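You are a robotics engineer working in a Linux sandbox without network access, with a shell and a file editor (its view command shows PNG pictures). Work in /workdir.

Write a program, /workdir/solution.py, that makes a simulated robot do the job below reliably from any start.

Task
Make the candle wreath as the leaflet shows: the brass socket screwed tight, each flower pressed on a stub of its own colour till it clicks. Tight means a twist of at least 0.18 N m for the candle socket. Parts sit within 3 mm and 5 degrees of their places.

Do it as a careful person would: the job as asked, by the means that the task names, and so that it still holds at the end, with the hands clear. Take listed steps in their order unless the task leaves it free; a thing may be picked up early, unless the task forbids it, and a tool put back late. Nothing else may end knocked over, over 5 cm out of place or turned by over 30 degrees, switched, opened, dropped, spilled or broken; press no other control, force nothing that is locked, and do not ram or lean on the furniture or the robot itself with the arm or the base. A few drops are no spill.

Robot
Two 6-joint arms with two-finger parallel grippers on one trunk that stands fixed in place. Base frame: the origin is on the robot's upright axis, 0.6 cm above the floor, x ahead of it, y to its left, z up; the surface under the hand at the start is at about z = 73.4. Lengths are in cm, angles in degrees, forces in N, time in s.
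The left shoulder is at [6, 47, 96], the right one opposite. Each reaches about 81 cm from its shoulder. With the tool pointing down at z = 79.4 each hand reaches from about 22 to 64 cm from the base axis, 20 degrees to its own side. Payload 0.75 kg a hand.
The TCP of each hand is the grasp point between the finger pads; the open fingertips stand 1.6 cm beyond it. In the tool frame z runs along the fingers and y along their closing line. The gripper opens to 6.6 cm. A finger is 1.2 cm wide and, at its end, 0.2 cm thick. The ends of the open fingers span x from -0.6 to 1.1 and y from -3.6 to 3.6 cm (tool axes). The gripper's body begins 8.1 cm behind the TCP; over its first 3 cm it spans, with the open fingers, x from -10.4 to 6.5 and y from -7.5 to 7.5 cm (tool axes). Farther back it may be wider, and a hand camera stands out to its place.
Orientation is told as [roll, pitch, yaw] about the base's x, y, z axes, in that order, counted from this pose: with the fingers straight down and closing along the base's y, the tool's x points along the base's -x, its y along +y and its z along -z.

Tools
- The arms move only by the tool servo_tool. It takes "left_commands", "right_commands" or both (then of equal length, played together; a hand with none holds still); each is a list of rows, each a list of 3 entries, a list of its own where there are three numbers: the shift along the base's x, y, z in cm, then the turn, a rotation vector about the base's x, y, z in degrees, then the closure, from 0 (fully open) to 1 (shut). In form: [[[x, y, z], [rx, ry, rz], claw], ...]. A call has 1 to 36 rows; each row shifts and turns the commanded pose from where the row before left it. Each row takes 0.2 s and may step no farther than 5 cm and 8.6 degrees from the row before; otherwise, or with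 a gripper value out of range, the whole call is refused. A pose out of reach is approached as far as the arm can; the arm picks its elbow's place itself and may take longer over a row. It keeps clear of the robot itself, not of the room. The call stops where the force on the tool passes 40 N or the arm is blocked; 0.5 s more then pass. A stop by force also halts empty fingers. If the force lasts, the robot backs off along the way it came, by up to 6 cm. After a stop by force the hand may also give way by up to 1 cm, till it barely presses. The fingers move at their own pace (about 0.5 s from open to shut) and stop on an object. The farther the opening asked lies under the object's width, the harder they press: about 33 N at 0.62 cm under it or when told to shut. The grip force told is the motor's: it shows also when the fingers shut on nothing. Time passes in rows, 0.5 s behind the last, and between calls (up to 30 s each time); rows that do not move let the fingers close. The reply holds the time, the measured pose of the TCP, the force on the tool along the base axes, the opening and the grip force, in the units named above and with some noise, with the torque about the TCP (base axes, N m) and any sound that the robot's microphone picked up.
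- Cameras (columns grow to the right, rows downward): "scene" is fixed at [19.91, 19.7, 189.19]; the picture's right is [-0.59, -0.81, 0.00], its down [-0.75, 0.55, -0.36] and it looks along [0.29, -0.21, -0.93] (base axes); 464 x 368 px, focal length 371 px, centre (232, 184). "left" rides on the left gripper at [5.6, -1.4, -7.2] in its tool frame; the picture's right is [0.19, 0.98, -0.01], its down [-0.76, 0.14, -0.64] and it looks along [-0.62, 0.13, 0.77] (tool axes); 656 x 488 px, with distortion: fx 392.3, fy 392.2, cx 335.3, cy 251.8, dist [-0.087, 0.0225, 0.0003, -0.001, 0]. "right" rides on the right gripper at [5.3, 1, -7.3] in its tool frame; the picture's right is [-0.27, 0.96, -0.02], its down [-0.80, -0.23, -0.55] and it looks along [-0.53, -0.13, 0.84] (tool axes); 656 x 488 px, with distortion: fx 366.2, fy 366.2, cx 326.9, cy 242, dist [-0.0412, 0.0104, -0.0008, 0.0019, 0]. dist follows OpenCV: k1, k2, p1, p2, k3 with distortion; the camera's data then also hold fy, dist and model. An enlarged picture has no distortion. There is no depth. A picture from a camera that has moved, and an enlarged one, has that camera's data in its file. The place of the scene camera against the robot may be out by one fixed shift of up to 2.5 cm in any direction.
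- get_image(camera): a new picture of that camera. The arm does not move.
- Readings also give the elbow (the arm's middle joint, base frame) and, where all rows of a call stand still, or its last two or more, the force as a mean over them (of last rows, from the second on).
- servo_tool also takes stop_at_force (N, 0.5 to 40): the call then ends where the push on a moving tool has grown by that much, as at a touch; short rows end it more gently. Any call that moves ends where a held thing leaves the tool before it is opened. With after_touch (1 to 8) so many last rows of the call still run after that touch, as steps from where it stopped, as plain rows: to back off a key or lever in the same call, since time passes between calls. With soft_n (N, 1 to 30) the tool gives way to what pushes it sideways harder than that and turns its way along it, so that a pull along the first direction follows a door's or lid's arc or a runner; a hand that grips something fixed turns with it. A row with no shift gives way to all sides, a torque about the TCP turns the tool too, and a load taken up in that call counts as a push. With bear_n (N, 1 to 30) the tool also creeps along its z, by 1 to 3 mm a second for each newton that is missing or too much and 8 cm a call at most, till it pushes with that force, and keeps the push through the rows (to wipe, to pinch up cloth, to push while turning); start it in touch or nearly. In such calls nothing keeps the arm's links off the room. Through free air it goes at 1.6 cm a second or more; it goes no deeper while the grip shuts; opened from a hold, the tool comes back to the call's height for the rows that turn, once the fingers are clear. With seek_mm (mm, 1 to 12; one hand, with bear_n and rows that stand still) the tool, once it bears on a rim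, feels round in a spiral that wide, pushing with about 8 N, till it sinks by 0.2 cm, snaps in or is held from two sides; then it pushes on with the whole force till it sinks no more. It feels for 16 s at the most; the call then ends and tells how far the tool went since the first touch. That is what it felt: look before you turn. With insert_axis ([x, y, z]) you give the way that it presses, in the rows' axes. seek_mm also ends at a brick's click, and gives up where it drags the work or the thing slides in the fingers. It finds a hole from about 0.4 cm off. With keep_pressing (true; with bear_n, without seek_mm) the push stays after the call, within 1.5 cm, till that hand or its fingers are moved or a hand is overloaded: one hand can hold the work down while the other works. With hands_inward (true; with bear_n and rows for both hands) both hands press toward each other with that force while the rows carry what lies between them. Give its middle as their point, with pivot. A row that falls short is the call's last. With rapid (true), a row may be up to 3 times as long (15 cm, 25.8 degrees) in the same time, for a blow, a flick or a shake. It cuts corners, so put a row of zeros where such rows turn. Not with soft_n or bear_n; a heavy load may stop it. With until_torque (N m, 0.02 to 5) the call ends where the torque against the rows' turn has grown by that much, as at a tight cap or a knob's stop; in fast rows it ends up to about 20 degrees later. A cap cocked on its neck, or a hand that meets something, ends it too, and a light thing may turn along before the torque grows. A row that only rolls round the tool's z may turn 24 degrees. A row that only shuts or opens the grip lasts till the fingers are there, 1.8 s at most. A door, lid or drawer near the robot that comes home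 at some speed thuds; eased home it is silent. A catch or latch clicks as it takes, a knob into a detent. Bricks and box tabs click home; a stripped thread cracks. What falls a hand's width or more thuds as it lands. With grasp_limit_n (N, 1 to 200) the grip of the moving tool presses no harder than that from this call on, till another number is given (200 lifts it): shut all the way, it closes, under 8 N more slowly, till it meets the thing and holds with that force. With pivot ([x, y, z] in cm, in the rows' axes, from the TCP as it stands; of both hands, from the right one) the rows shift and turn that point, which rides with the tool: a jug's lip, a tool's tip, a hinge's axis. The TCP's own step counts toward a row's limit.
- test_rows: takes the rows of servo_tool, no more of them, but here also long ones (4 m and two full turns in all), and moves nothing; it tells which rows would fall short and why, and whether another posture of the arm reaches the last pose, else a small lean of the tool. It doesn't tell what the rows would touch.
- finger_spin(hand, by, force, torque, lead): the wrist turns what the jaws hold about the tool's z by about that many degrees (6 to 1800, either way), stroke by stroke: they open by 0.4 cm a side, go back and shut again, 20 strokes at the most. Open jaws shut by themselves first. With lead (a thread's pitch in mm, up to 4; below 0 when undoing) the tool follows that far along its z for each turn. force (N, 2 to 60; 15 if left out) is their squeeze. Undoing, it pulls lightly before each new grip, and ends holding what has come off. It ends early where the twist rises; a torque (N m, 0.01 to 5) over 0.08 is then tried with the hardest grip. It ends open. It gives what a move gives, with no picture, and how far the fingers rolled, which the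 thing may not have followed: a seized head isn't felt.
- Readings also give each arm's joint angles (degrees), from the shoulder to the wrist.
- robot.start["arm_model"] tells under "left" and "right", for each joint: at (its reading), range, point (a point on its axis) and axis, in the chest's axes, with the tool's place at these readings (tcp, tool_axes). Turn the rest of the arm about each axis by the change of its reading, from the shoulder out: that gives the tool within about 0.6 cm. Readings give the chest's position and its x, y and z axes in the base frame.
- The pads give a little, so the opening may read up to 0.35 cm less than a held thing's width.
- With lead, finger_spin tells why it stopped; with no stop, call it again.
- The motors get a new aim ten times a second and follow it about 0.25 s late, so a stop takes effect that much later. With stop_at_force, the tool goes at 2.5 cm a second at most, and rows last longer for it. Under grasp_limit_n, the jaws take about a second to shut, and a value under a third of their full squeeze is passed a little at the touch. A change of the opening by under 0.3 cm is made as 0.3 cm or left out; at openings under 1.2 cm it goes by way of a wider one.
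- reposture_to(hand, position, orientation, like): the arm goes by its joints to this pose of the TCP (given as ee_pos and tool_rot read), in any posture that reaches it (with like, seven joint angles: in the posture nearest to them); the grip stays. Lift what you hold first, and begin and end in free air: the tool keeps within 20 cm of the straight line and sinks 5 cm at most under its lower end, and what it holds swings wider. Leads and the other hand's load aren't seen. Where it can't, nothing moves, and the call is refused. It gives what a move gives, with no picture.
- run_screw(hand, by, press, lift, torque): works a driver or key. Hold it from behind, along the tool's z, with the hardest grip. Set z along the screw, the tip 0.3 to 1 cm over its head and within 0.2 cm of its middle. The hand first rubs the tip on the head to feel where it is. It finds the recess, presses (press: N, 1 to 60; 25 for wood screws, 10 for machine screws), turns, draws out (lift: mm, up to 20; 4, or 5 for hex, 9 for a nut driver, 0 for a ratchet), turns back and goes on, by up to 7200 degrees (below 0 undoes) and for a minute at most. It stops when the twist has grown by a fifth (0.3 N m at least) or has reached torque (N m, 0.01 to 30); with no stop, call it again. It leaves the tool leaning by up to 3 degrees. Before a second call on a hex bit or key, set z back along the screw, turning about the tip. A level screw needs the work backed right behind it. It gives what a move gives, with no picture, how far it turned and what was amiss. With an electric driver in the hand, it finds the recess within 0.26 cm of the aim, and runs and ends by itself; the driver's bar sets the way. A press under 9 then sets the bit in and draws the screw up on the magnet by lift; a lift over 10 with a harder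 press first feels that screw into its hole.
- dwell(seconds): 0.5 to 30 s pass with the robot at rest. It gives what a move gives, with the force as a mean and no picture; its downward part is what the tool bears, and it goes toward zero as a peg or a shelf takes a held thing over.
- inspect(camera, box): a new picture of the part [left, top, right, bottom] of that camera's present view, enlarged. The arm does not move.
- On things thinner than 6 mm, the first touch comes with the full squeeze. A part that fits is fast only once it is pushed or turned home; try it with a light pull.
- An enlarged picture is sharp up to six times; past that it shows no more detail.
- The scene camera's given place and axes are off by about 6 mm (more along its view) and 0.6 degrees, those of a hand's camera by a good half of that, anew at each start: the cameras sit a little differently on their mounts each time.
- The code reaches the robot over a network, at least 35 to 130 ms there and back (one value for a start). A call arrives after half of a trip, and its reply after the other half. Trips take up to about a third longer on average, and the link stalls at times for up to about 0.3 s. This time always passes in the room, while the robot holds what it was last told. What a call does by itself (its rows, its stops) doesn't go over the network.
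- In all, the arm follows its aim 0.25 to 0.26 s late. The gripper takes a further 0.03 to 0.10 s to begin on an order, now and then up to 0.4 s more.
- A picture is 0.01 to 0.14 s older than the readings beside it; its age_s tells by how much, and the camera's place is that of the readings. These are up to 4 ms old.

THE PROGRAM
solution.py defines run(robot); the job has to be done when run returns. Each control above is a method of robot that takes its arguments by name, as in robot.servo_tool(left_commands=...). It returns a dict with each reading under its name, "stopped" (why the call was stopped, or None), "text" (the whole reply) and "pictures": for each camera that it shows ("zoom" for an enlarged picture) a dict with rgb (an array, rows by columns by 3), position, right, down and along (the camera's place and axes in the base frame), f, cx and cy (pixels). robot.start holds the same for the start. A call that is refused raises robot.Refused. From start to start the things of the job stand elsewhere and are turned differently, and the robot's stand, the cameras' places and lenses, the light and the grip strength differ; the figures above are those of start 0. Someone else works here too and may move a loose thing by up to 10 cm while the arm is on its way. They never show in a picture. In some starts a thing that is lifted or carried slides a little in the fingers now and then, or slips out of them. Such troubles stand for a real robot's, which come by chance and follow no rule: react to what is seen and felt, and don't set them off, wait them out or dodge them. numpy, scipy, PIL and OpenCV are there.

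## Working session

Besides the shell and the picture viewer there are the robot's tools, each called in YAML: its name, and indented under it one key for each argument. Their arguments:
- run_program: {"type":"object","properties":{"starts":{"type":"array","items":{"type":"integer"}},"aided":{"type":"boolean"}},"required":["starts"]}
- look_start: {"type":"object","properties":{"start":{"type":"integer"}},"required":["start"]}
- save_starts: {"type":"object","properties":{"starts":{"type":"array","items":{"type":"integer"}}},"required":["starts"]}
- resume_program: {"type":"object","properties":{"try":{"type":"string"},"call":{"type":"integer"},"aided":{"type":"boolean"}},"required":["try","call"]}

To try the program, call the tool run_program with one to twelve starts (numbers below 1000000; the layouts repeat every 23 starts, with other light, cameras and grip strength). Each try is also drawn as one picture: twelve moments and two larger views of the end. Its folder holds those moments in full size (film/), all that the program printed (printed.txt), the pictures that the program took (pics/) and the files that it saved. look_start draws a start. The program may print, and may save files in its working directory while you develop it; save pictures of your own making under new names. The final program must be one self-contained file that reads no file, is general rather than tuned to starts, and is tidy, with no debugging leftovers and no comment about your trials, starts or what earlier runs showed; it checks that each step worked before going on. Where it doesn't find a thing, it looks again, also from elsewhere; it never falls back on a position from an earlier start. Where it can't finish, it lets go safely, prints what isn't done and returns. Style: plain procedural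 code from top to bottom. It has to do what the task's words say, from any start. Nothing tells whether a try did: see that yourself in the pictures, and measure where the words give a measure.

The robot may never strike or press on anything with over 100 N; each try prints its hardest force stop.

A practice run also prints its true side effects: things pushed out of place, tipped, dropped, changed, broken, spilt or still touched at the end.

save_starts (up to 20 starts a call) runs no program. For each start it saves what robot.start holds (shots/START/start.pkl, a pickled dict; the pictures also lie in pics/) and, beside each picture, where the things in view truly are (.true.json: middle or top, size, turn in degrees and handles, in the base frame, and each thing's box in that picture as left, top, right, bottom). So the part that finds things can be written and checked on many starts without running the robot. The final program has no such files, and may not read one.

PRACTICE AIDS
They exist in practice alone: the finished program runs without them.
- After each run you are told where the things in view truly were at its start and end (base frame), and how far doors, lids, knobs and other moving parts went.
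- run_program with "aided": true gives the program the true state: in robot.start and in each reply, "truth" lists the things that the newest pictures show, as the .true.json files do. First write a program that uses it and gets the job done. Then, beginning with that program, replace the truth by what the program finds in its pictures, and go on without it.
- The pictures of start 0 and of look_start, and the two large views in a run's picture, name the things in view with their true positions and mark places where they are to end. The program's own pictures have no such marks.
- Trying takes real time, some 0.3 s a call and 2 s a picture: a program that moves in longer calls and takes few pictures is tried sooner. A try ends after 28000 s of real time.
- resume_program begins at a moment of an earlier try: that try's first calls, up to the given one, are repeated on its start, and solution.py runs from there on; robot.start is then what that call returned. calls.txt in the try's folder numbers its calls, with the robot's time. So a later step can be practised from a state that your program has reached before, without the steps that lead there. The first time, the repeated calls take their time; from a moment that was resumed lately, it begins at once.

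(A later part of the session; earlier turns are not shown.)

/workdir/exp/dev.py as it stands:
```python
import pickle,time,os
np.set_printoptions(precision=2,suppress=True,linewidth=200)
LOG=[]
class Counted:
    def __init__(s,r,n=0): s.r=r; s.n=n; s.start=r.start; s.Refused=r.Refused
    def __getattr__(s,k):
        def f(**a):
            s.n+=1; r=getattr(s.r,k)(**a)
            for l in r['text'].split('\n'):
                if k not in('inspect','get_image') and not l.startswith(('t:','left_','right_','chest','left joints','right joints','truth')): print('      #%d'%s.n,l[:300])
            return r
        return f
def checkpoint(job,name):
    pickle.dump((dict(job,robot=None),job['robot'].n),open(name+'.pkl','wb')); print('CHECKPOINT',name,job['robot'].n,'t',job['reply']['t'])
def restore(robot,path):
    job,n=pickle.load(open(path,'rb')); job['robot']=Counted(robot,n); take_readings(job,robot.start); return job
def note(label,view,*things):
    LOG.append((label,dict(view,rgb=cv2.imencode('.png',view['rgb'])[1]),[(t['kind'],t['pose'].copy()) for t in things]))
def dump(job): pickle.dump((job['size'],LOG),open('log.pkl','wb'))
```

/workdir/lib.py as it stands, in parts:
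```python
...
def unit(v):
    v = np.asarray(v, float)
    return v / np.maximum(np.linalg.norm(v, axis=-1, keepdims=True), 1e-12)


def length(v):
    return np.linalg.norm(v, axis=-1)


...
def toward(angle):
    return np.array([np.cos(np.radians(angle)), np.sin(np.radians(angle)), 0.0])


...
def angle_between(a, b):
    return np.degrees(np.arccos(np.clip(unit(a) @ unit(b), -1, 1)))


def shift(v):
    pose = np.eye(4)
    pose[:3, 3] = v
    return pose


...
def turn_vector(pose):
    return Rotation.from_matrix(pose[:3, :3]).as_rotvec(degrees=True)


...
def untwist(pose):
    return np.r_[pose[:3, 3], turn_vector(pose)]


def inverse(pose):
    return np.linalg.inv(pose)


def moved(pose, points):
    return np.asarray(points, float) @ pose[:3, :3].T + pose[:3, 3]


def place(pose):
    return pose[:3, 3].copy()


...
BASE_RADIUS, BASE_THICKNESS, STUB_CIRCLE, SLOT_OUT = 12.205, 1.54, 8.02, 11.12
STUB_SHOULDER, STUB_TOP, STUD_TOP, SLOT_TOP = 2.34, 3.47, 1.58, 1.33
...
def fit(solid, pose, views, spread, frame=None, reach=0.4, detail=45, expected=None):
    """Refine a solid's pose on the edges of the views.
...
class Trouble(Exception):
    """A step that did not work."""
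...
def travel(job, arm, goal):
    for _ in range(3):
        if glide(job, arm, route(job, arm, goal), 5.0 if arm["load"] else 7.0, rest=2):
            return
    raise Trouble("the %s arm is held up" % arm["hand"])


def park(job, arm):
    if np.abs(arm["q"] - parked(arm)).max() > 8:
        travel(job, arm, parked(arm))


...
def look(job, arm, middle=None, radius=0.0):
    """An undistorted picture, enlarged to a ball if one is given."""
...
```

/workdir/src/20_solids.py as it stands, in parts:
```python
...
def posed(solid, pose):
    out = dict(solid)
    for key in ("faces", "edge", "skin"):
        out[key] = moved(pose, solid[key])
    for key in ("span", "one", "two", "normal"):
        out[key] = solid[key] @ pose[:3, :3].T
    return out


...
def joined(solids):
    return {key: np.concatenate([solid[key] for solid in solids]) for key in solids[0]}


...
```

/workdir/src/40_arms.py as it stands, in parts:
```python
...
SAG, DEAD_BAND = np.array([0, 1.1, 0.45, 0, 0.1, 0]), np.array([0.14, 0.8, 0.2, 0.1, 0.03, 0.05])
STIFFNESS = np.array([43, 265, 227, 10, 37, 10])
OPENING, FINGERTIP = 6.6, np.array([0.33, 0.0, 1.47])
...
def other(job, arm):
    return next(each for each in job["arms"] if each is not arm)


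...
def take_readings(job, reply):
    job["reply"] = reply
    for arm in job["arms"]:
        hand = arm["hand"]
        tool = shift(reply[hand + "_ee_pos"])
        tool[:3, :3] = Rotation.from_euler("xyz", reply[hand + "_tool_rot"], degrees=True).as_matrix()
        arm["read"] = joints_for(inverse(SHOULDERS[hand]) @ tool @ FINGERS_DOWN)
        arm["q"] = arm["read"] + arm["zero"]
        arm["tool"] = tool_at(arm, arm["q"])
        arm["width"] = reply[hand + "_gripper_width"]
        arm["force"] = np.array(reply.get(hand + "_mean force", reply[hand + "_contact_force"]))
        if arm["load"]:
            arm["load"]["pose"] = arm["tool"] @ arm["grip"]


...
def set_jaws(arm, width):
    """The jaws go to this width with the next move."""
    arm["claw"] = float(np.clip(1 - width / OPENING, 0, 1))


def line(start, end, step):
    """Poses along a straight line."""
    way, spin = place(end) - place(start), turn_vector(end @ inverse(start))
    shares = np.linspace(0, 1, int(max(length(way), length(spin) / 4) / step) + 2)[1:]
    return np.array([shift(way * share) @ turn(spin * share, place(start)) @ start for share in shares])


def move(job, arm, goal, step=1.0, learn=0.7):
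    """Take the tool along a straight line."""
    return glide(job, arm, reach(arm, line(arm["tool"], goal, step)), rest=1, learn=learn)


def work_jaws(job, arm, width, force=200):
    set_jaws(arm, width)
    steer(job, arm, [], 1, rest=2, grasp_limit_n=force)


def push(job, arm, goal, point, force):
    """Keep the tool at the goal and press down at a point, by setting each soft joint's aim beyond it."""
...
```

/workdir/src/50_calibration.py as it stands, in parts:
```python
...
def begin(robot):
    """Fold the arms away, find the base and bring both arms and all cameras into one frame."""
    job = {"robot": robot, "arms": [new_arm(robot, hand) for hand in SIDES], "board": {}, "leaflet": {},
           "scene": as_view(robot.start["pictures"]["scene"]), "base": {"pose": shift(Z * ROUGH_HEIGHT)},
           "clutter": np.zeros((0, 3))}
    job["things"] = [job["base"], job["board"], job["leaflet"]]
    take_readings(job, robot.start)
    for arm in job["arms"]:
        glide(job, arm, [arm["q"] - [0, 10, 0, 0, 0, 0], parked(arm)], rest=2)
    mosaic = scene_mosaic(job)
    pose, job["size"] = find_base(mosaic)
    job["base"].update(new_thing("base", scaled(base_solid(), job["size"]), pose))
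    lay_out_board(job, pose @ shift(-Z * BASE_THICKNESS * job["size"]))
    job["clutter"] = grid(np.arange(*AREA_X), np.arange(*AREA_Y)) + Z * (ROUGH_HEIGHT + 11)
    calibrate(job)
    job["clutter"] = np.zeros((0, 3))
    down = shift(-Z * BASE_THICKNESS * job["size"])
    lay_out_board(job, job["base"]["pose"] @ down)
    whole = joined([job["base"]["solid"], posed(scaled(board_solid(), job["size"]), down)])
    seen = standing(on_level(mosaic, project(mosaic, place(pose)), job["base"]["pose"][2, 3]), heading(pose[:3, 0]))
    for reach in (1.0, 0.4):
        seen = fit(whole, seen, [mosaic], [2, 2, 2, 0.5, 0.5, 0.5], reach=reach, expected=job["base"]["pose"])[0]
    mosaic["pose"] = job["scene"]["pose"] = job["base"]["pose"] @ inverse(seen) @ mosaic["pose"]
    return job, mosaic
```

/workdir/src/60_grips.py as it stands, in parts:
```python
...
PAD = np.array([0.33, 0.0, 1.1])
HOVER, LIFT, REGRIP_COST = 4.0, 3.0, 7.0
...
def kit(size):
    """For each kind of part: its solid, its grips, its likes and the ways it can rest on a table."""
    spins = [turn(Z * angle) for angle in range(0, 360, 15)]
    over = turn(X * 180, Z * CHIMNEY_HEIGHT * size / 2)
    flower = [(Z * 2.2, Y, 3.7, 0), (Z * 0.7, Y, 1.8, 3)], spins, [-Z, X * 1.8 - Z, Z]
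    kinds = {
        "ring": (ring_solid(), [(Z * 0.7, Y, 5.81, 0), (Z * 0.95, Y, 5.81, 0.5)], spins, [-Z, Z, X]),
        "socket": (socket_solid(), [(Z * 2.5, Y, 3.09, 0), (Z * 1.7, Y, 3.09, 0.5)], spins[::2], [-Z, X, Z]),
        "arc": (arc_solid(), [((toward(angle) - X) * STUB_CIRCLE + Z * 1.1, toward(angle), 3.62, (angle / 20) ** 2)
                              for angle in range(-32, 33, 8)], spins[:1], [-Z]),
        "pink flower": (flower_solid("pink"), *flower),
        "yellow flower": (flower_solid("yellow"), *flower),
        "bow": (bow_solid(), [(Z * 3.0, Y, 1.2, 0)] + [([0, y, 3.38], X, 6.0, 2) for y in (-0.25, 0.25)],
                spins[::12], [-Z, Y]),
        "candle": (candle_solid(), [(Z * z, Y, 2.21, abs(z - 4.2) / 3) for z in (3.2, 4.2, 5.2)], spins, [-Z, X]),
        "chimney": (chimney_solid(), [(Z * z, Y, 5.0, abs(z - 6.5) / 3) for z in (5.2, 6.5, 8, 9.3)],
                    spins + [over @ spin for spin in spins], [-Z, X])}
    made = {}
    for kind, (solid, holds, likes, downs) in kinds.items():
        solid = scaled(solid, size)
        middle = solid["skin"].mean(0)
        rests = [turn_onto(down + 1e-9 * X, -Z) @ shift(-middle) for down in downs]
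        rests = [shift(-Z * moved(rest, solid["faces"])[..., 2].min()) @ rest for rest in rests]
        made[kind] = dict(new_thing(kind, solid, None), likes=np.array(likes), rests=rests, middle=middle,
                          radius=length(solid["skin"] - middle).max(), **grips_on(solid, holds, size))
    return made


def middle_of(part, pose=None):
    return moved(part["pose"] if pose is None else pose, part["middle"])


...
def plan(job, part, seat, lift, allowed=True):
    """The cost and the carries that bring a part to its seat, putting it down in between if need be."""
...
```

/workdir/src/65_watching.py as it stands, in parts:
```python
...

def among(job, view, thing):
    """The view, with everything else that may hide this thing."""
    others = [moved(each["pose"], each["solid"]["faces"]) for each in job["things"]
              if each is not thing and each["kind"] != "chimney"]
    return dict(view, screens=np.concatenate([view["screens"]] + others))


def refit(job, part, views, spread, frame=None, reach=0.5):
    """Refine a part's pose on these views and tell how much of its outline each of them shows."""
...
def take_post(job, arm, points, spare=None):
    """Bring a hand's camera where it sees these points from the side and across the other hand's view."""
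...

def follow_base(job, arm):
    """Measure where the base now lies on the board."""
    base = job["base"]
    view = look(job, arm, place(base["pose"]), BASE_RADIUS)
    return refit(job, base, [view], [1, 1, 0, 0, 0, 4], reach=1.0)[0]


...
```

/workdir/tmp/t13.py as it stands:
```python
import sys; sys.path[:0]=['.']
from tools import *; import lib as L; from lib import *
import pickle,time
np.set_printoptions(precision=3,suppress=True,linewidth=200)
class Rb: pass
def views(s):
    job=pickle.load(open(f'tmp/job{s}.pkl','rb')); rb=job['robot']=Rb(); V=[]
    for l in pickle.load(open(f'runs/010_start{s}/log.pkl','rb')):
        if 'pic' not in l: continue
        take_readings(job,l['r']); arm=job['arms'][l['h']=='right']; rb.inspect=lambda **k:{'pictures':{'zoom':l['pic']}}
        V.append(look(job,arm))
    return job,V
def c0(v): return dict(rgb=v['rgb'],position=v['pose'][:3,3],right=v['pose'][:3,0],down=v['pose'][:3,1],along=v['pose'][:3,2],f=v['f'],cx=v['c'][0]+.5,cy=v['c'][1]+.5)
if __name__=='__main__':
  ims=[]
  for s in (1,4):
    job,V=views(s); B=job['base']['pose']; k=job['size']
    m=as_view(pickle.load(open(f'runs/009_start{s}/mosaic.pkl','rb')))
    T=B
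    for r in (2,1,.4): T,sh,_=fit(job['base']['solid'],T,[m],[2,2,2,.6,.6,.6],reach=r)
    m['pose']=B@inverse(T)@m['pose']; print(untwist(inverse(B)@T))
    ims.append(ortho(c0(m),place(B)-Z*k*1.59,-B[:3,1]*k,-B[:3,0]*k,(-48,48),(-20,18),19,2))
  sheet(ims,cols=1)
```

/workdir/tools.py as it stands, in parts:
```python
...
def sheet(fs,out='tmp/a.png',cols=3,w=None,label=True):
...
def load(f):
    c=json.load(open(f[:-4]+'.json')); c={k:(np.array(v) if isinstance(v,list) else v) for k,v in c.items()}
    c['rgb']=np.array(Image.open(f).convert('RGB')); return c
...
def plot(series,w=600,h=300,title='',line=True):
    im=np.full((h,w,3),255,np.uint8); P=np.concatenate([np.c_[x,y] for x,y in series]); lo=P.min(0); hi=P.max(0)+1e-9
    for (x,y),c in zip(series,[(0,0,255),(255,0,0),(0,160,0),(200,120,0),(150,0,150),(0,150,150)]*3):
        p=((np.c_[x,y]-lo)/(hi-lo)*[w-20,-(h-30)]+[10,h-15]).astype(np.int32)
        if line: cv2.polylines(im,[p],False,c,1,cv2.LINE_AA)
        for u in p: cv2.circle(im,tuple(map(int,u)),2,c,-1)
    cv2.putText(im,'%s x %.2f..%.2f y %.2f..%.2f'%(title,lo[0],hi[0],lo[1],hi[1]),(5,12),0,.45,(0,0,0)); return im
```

```bash
cd /workdir && python3 - <<'E'
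import sys; sys.path[:0]=['.','tmp']
from t13 import *
o=pickle.load(open('runs/012_start1/fr.pkl','rb')); A=np.array([x[1] for x in o]); R=np.array([x[2] for x in o]); n=np.arange(len(A))
sheet([plot([(n,A[:,j]),(n,R[:,j])],820,260,'q%d'%j) for j in range(6)],cols=2)
E
```

```text
(no output)
```

View /workdir/tmp/a.png

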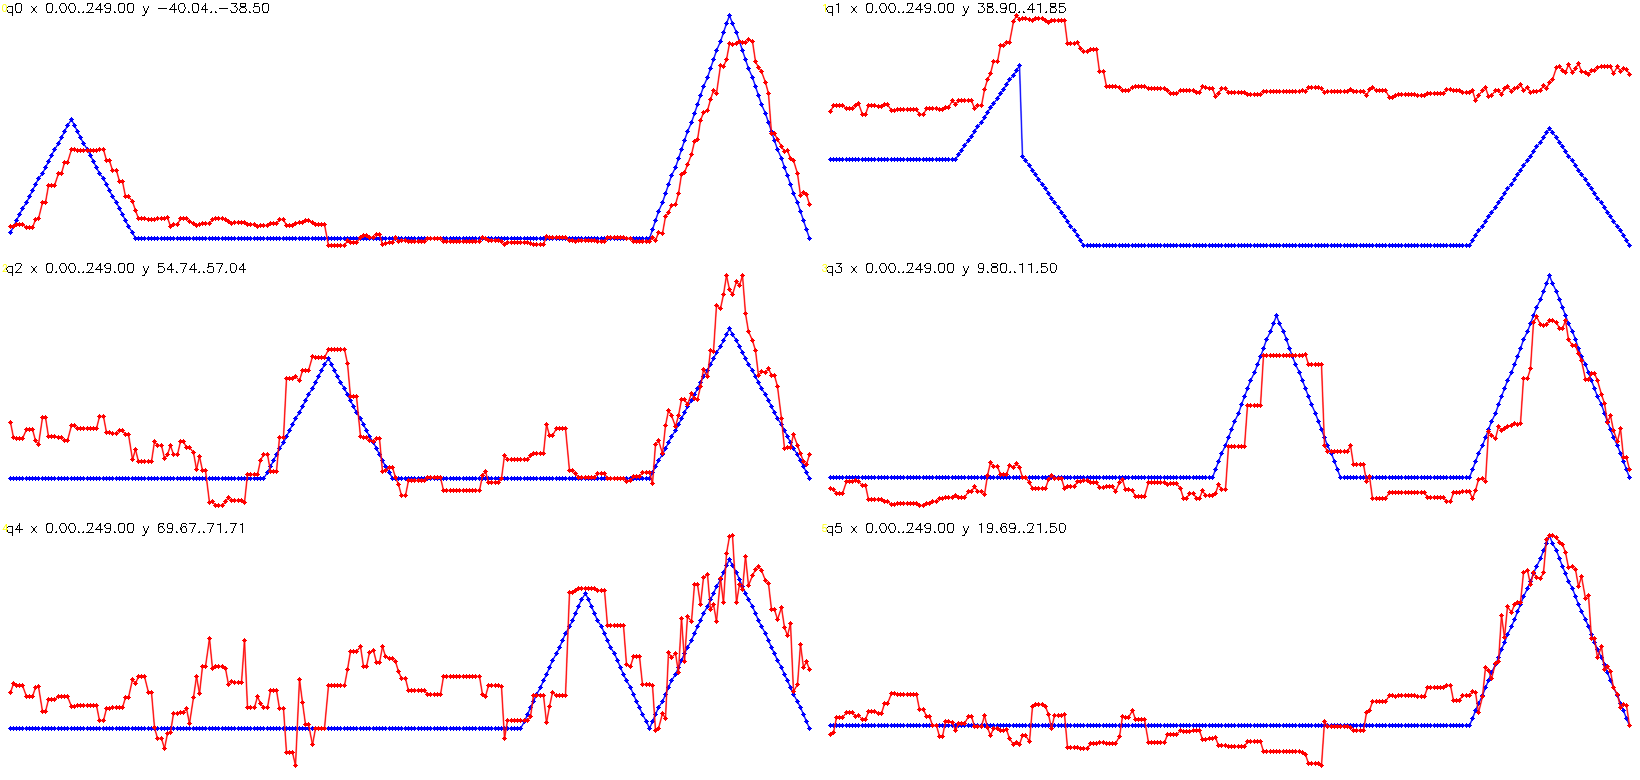

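```bash
cd /workdir && python3 - <<'E'
p='/workdir/src/20_solids.py'; s=open(p).read()
s=s.replace('''    out = dict(solid)
    for key in ("faces", "edge", "skin"):
        out[key] = moved(pose, solid[key])
    for key in ("span", "one", "two", "normal"):
        out[key] = solid[key] @ pose[:3, :3].T
''','''    out = dict(solid, span=solid["span"] @ pose[:3, :3].T)
    for key in ("faces", "edge", "skin"):
        out[key] = moved(pose, solid[key])
    for key in ("one", "two", "normal"):
        out[key] = unit(solid[key] @ inverse(pose[:3, :3]))
'''); open(p,'w').write(s)
p='/workdir/src/40_arms.py'; s=open(p).read()
s=s.replace("[43, 265, 227, 10, 37, 10]","[120, 255, 227, 65, 120, 30]")
s=s.replace('''    job["reply"] = reply
''','''    job["reply"] = reply
    job["heard"] += " ".join(line for line in reply["text"].lower().splitlines() if "click" in line or "crack" in line)
'''); open(p,'w').write(s)
p='/workdir/src/50_calibration.py'; s=open(p).read()
s=s.replace('''"clutter": np.zeros((0, 3))}''','''"clutter": np.zeros((0, 3)), "heard": ""}'''); open(p,'w').write(s)
p='/workdir/src/60_grips.py'; s=open(p).read()
s=s.replace("(Z * 2.2, Y, 3.7, 0)","(Z * 2.3, Y, 3.85, 0)"); open(p,'w').write(s)
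p='/workdir/src/65_watching.py'; s=open(p).read()
s=s[:s.index("def follow_base")]+'''def fitted_parts(job):
    return [thing for thing in job["things"] if "seat" in thing]


def put_base(job, pose):
    job["base"]["pose"] = pose
    for part in fitted_parts(job):
        part["pose"] = pose @ part["seat"]


def watch(job, middle, radius=6.0):
    """Both hands look at a place on the base. The base is measured anew and each camera is placed against it."""
    base = job["base"]
    brass = [part for part in fitted_parts(job) if part["kind"] in ("ring", "socket")]
    solid = joined([base["solid"]] + [posed(part["solid"], part["seat"]) for part in brass])
    views = [look(job, arm, middle, radius) for arm in job["arms"]]
    clear = [among(job, view, base, *brass) for view in views]
    pose, shares, _ = fit(solid, base["pose"], clear, [0.4, 0.4, 0, 0, 0, 1.5], shift(middle), 0.6)
    if shares.max() < 0.45:
        raise Trouble("the base is not where it was")
    put_base(job, pose)
    seen = [fit(solid, pose, [view], [0.1] * 3 + [0.3] * 3, shift(middle), 0.2)[0] for view in clear]
    return [dict(view, pose=pose @ inverse(each) @ view["pose"]) for view, each in zip(views, seen)]


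'''
s=s.replace('''def among(job, view, thing):
    """The view, with everything else that may hide this thing."""''','''def among(job, view, *things):
    """The view, with everything else that may hide these things."""''').replace('''if each is not thing and each["kind"]''','''if not any(each is thing for thing in things) and each["kind"]''')
open(p,'w').write(s)
E
cat > src/70_handling.py <<'E'
# ---------------------------------------------------------------- picking up, putting down and fitting in

SQUEEZE = {"chimney": 14, "arc": 20}


def measure_load(job, arm, views):
    """Measure how the load sits in the fingers. A flower is squashed along their closing line."""
    part = arm["load"]
    if "flower" in part["kind"]:
        across = arm["grip"][1, :3]
        squash = np.eye(4)
        squash[:3, :3] -= np.outer(across, across) * np.clip((3.86 - arm["width"] / job["size"]) / 4.46, 0, 0.3)
        part["solid"] = posed(job["kit"][part["kind"]]["solid"], squash)
    for reach in (0.6, 0.2):
        shares = refit(job, part, views, [0.3, 0.1, 0.3, 3, 6, 3], arm["tool"] @ shift(PAD), reach)
    arm["grip"] = inverse(arm["tool"]) @ part["pose"]
    return shares


def look_at_load(job, arm):
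    return measure_load(job, arm, [look(job, arm, middle_of(arm["load"]), arm["load"]["radius"] + 1)])


def let_go(job, arm, opening):
    part = arm["load"]
    work_jaws(job, arm, opening)
    arm["load"], part["solid"] = None, job["kit"][part["kind"]]["solid"]
    move(job, arm, arm["tool"] @ shift(-Z * HOVER))


def pick_up(job, part, carry):
    arm = carry["arm"]
    grip = inverse(part["pose"]) @ carry["take"]
    park(job, other(job, arm))
    set_jaws(arm, carry["wide"])
    travel(job, arm, reach(arm, carry["take"] @ shift(-Z * HOVER)))
    refit(job, part, [look(job, arm, middle_of(part), part["radius"] + 1.5)], [0.5, 0.5, 0.08, 0.3, 0.3, 3], reach=0.6)
    for back in (1.5, 0.6, 0):
        move(job, arm, part["pose"] @ grip @ shift(-Z * back))
    work_jaws(job, arm, 0, SQUEEZE.get(part["kind"], 200))
    arm["load"], arm["grip"] = part, inverse(arm["tool"]) @ part["pose"]
    arm["grip"][1, 3] -= moved(arm["grip"] @ grip, PAD)[1]
    move(job, arm, shift(Z * LIFT) @ arm["tool"])
    look_at_load(job, arm)
    return carry["give"] @ inverse(grip)


def tool_for(arm, pose, height=0.0):
    """The tool pose that holds the load at a height over this pose."""
    return shift(Z * height) @ pose @ inverse(arm["grip"])


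def height_over(part, pose):
    return part["pose"][2, 3] - pose[2, 3]


def lower(job, arm, pose, top, bottom, step):
    """Lower the load over a pose from one height to another, or till it bears on something."""
    free = arm["force"][2]
    for height in np.arange(top - step, bottom - 0.9, -step):
        move(job, arm, tool_for(arm, pose, height), learn=0)
        left = height_over(arm["load"], pose)
        if left < bottom or left - height > 0.8 or (left - height > 0.2 and arm["force"][2] - free > 3.5):
            return


def put_down(job, arm, pose, opening):
    travel(job, arm, reach(arm, tool_for(arm, pose, LIFT)))
    look_at_load(job, arm)
    for height in (1.2, 0.6, 0.25):
        move(job, arm, tool_for(arm, pose, height))
    lower(job, arm, pose, 0.25, 0.0, 0.25)
    let_go(job, arm, opening)


def enter(job, arm, seat, entry):
    """Bring the load into its seat, which it first meets at the height entry; draw back and aim anew if it catches."""
    part = arm["load"]
    for attempt in range(8):
        move(job, arm, tool_for(arm, job["base"]["pose"] @ seat, entry + 1.1))
        if attempt == 0:
            take_post(job, other(job, arm), moved(part["pose"], part["solid"]["skin"][::20]), part)
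        measure_load(job, arm, watch(job, place(part["pose"])))
        pose = job["base"]["pose"] @ seat
        for height in (0.7, 0.4, 0.2, 0.15, 0.1):
            move(job, arm, tool_for(arm, pose, entry + height))
            if height < 0.3 and length((place(part["pose"]) - place(pose))[:2]) < 0.07:
                break
        lower(job, arm, pose, entry + 0.15, entry - 0.45, 0.3)
        measure_load(job, arm, watch(job, place(part["pose"])))
        off = moved(inverse(job["base"]["pose"] @ seat), place(part["pose"]))
        if height_over(part, job["base"]["pose"] @ seat) < entry - 0.3 and length(off[:2]) < 0.25:
            return
        move(job, arm, shift(Z * 1.8) @ arm["tool"], learn=0)
    raise Trouble("the %s does not go in" % part["kind"])


E
cat > exp/trace.py <<'E'
def traced():
    G=globals(); _move,_refit,_push,_watch,_jaws=move,refit,push,watch,work_jaws
    def tmove(job,arm,goal,step=1.0,learn=0.7):
        z=arm['tool'][2,3]; r=_move(job,arm,goal,step,learn); print('      move%s z%.2f'%(' ' if learn else '*',goal[2,3]),moved(arm['tool'],PAD)-moved(goal,PAD),turn_vector(arm['tool']@inverse(goal)).round(1),arm['force'].round(1)); return r
    def trefit(job,part,views,spread,frame=None,reach=0.5,**k):
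        P=part['pose']; sh=_refit(job,part,views,spread,frame,reach,**k); fr=shift(place(P)) if frame is None else frame
        print('    fit[%d]'%len(LOG),part['kind'],untwist(inverse(fr)@part['pose']@inverse(P)@fr),sh,'at',moved(inverse(job['base']['pose']),place(part['pose'])),'tilt %.1f'%angle_between(part['pose'][:3,2],Z),'w',[a['width'] for a in job['arms'] if a['load']])
        for v in views:
            if id(v['rgb'])==SEEN.get('ids',{}).get(id(v['rgb']),(0,))[0]: LOG[SEEN['ids'][id(v['rgb'])][1]][2][0]=(part['kind'],part['pose'].copy())
            else:
                SEEN['ids']=dict(list(SEEN.get('ids',{}).items())[-3:]); SEEN['ids'][id(v['rgb'])]=(id(v['rgb']),len(LOG),v['rgb']); note('#%d'%job['robot'].n,v,part,job['base'])
        return sh
    def tpush(job,arm,goal,point,force):
        r=_push(job,arm,goal,point,force); print('      push',force,'z%.2f'%arm['tool'][2,3],place(arm['tool'])-place(goal),turn_vector(arm['tool']@inverse(goal)).round(1),arm['force'].round(1)); return r
    def twatch(job,*a,**k):
        B=job['base']['pose']; V=_watch(job,*a,**k); print('    base',untwist(inverse(B)@job['base']['pose'])[[0,1,5]],[moved(v['pose']@inverse(x['tool']@x['eye']),a[0])-a[0] for v,x in zip(V,job['arms'])]); return V
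    G.update(move=tmove,refit=trefit,push=tpush,watch=twatch)
SEEN={}
traced()
E
sed -i "s/cv2.imencode('.png',view\['rgb'\])/cv2.imencode('.jpg',view['rgb'],[1,96])/" exp/dev.py
cat > exp/e17.py <<'E'
def do(job,parts,seat,lift,entry,forces,allowed=True):
    s=job['base']['pose']@seat; p=min(parts,key=lambda p:plan(job,p,s,lift,allowed)[0])
    for _ in range(3):
        ch=plan(job,p,s,lift,allowed)[1]; c=ch[0]; arm=c['arm']; print(p['kind'],arm['hand'],len(ch),angle_between(c['take'][:3,2],-Z)); goal=pick_up(job,p,c)
        if len(ch)>1: put_down(job,arm,goal,c['loose']); continue
        seat=inverse(job['base']['pose'])@goal; travel(job,arm,reach(arm,tool_for(arm,goal,lift))); enter(job,arm,seat,entry)
        goal=job['base']['pose']@seat; lower(job,arm,goal,height_over(p,goal),0,.4)
        for F in forces:
            push(job,arm,tool_for(arm,goal,height_over(p,goal)),place(p['pose']),F)
            if F in (8,16): measure_load(job,arm,watch(job,place(p['pose'])))
        measure_load(job,arm,watch(job,place(p['pose'])))
        move(job,arm,tool_for(arm,goal,height_over(p,goal)),learn=0); let_go(job,arm,c['loose']); refit(job,p,watch(job,place(p['pose'])),[.3]*3+[3]*3)
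        print('RESULT',untwist(inverse(job['base']['pose']@seat)@p['pose'])); p['seat']=inverse(job['base']['pose'])@p['pose']; return
def run(robot):
    job=pickle.load(open('/workdir/runs/015_start4/a.pkl','rb'))[0]; job['robot']=Counted(robot,58); job['heard']=''; take_readings(job,robot.start); k=job['size']
    job['kit']=kit(k)
    for p in job['parts']: p.update(job['kit'][p['kind']],pose=p['pose'])
    of=lambda kd:[p for p in job['parts'] if kd in p['kind'] and 'seat' not in p]
    try:
        lean=job['kit']['pink flower']['grips'][:,2,2]
        do(job,of('pink'),shift((toward(202.5)*STUB_CIRCLE+Z*STUB_SHOULDER)*k),3,(STUB_TOP-STUB_SHOULDER)*k,[4,8,12,16,20,25,30],lean>-.93)
        SQUEEZE['yellow flower']=12
        do(job,of('yellow'),shift((toward(337.5)*STUB_CIRCLE+Z*STUB_SHOULDER)*k),3,(STUB_TOP-STUB_SHOULDER)*k,[4,8,12,16,20,25,30],lean>-.87)
    finally: dump(job)
E
python3 build.py exp/dev.py exp/trace.py exp/e17.py
```

```text
(no output)
```

resume_program:
  try: "015_start4"
  call: 58

```text
start 4: the program ran to its end; ended at 241 s after 88 calls; force stops 1, the hardest at 48 N; side effects: none; picture: runs/017_start4/film.png
truly, at the start (base frame, cm): leafy arc middle [47.9, 34.1, 75.9], turned 180.0 degrees; leafy arc middle [61.9, 8.6, 77.0], turned -124.0 degrees; leafy arc middle [60.9, -29.9, 77.0], turned -91.0 degrees; leafy arc middle [66.8, -43.9, 77.0], turned 141.0 degrees; brass drip ring middle [45.8, 14.6, 76.5], turned -29.0 degrees; battery candle middle [36.4, -42.0, 78.6], turned 36.0 degrees; clear chimney middle [45.2, -44.4, 80.9], turned 90.0 degrees; purple bow middle [61.0, 34.3, 77.1], turned -79.0 degrees; pink silk flower middle [41.7, -31.9, 77.4], turned 80.0 degrees; yellow silk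 flower middle [36.5, -4.7, 76.4], turned -54.0 degrees; pink silk flower middle [38.8, 25.8, 76.4], turned 0.0 degrees; yellow silk flower middle [50.8, -32.1, 77.4], turned 115.0 degrees; pink silk flower middle [71.4, 30.2, 76.4], turned -136.0 degrees; yellow silk flower middle [49.2, -55.5, 76.4], turned 63.0 degrees; pink silk flower middle [69.7, 19.0, 76.4], turned -22.0 degrees; yellow silk flower middle [49.6, 8.6, 77.4], turned -30.0 degrees
truly, at the end (base frame, cm): leafy arc middle [47.9, 34.1, 75.9], turned 180.0 degrees; leafy arc middle [62.0, 8.6, 77.0], turned -124.0 degrees; leafy arc middle [60.9, -29.9, 77.0], turned -91.0 degrees; leafy arc middle [66.8, -43.9, 77.0], turned 141.0 degrees; brass drip ring middle [45.8, 14.6, 76.5], turned -29.0 degrees; battery candle middle [36.4, -42.0, 78.6], turned 36.0 degrees; clear chimney middle [45.2, -44.4, 80.9], turned 90.0 degrees; purple bow middle [61.0, 34.3, 77.1], turned -79.0 degrees; pink silk flower middle [48.1, -13.8, 81.1], turned -175.0 degrees; yellow silk flower middle [61.9, -12.8, 81.1], turned -30.0 degrees; pink silk flower middle [38.8, 25.8, 76.4], turned 0.0 degrees; yellow silk flower middle [50.8, -32.1, 77.4], turned 115.0 degrees; pink silk flower middle [71.4, 30.2, 76.4], turned -136.0 degrees; yellow silk flower middle [49.2, -55.5, 76.4], turned 63.0 degrees; pink silk flower middle [69.7, 19.0, 76.4], turned -22.0 degrees; yellow silk flower middle [49.6, 8.7, 77.4], turned -30.0 degrees
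.65 [ 0.04 -0.    0.37] [-0.2 -0.2  0.3] [-3.1 -2.2  4.6]
      move* z82.25 [0.14 0.07 0.77] [ 0.  -0.5  0.3] [-4.3 -3.1  9.5]
      push 4 z82.97 [ 0.07  0.01 -0.05] [-0.1 -0.2 -0.2] [-0.6 -0.2  8. ]
      #129 heard: snap
      push 8 z82.91 [ 0.05 -0.01 -0.06] [ 0.  -0.2 -0.2] [ 0.8  0.1 10.6]
    base [0.03 0.   0.12] [array([-0.02,  0.07,  0.03]), array([ 0.02,  0.04, -0.06])]
    fit[20] yellow flower [-0.03  0.02 -0.02  0.28  0.82 -0.18] [0.56 0.54] at [ 7.   -2.92  2.22] tilt 0.8 w [3.65]
    fit[22] yellow flower [-0.    0.   -0.    0.08 -0.01 -0.05] [0.57 0.54] at [ 7.   -2.92  2.22] tilt 0.8 w [3.65]
      push 12 z82.72 [ 0.06  0.05 -0.19] [-0.2 -0.  -0.2] [ 4.6  3.1 15.7]
      push 16 z81.95 [-0.14 -0.07 -0.77] [-0.4  0.5 -0.2] [ 5.7  3.5 15.8]
    base [-0.01 -0.01 -0.02] [array([-0.02,  0.09,  0.03]), array([-0.01,  0.01, -0.23])]
    fit[22] yellow flower [-0.02  0.18 -0.57 -3.56  3.3   2.42] [0.26 0.24] at [ 6.26 -2.91  1.76] tilt 5.8 w [3.72]
    fit[24] yellow flower [ 0.03  0.01 -0.   -4.08  5.17  2.66] [0.25 0.27] at [ 6.02 -2.87  1.84] tilt 12.9 w [3.72]
      #136 stopped in row 1 (right hand): the held thing left the tool; the commanded pose is now the measured one
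      push 20 z79.22 [-1.53 -0.84 -2.8 ] [ 1.3 15.4  0.1] [-2.1 -1.7 -0.2]
      push 25 z79.09 [-0.41 -0.54 -0.24] [-0.7  0.9 -0.8] [-13.4  -7.5  31.6]
      #139 stops so far: 1, the hardest at 48 N
      #139 stopped in row 4 (right hand): the force on the tool passed its limit at 48 N (the readings are from after the stop); the commanded pose is now the measured one
      push 30 z79.19 [-0.36 -0.49  0.11] [-0.3  0.6 -0.8] [-12.8  -7.2  37.2]
    base [0.91 0.13 2.59] [array([0.  , 0.03, 0.01]), array([ 0.11, -0.01, -0.11])]
    fit[24] yellow flower [-0.28 -0.13 -0.3  -1.2   3.23  0.44] [0.16 0.18] at [ 5.44 -3.88 -0.54] tilt 4.1 w [0.0]
    fit[26] yellow flower [-0.07 -0.05  0.06  0.67 -0.39 -0.58] [0.16 0.21] at [ 5.56 -3.9  -0.53] tilt 3.5 w [0.0]
      #142 stops so far: 1, the hardest at 48 N
      move* z79.19 [0.29 0.05 0.57] [ 0.4 -0.2 -0.1] [-1.  -1.2  1.2]
      #143 stops so far: 1, the hardest at 48 N
      #144 stops so far: 1, the hardest at 48 N
      move  z82.58 [0.44 0.43 1.22] [ 0.8 -1.1  0.3] [ 6.2  4.2 -6.6]
    base [0.49 0.23 2.82] [array([-0.01,  0.02, -0.  ]), array([ 0.06,  0.03, -0.05])]
    fit[26] yellow flower [0.23 0.29 0.5  1.52 0.44 0.01] [0.18 0.13] at [ 5.76 -3.33  0.59] tilt 1.9 w []
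RESULT [-1.29  0.24 -1.62  1.62 -0.92 -5.26]
```

```bash
cd /workdir && wc -l src/*.py exp/*.py && ls runs
```

```text
  102 src/10_geometry.py
   89 src/20_solids.py
  104 src/25_models.py
  166 src/30_vision.py
  180 src/40_arms.py
  143 src/45_room.py
  138 src/50_calibration.py
  150 src/60_grips.py
   65 src/65_watching.py
   97 src/70_handling.py
   15 exp/aid.py
   18 exp/base0.py
   77 exp/base1.py
   19 exp/dev.py
   13 exp/e11.py
   12 exp/e12.py
   12 exp/e13.py
   29 exp/e14.py
   53 exp/e15.py
   67 exp/e16.py
   24 exp/e17.py
   19 exp/trace.py
 1592 total
002_start1
004_start1
005_start1
006_start1
007_start1
008_start1
009_start0
009_start1
009_start10
009_start11
009_start2
009_start3
009_start4
009_start5
009_start6
009_start7
009_start8
009_start9
010_start1
010_start4
010_start8
011_start1
011_start24
012_start1
013_start1
014_start4
014_start6
014_start7
015_start4
016_start4
017_start4
```

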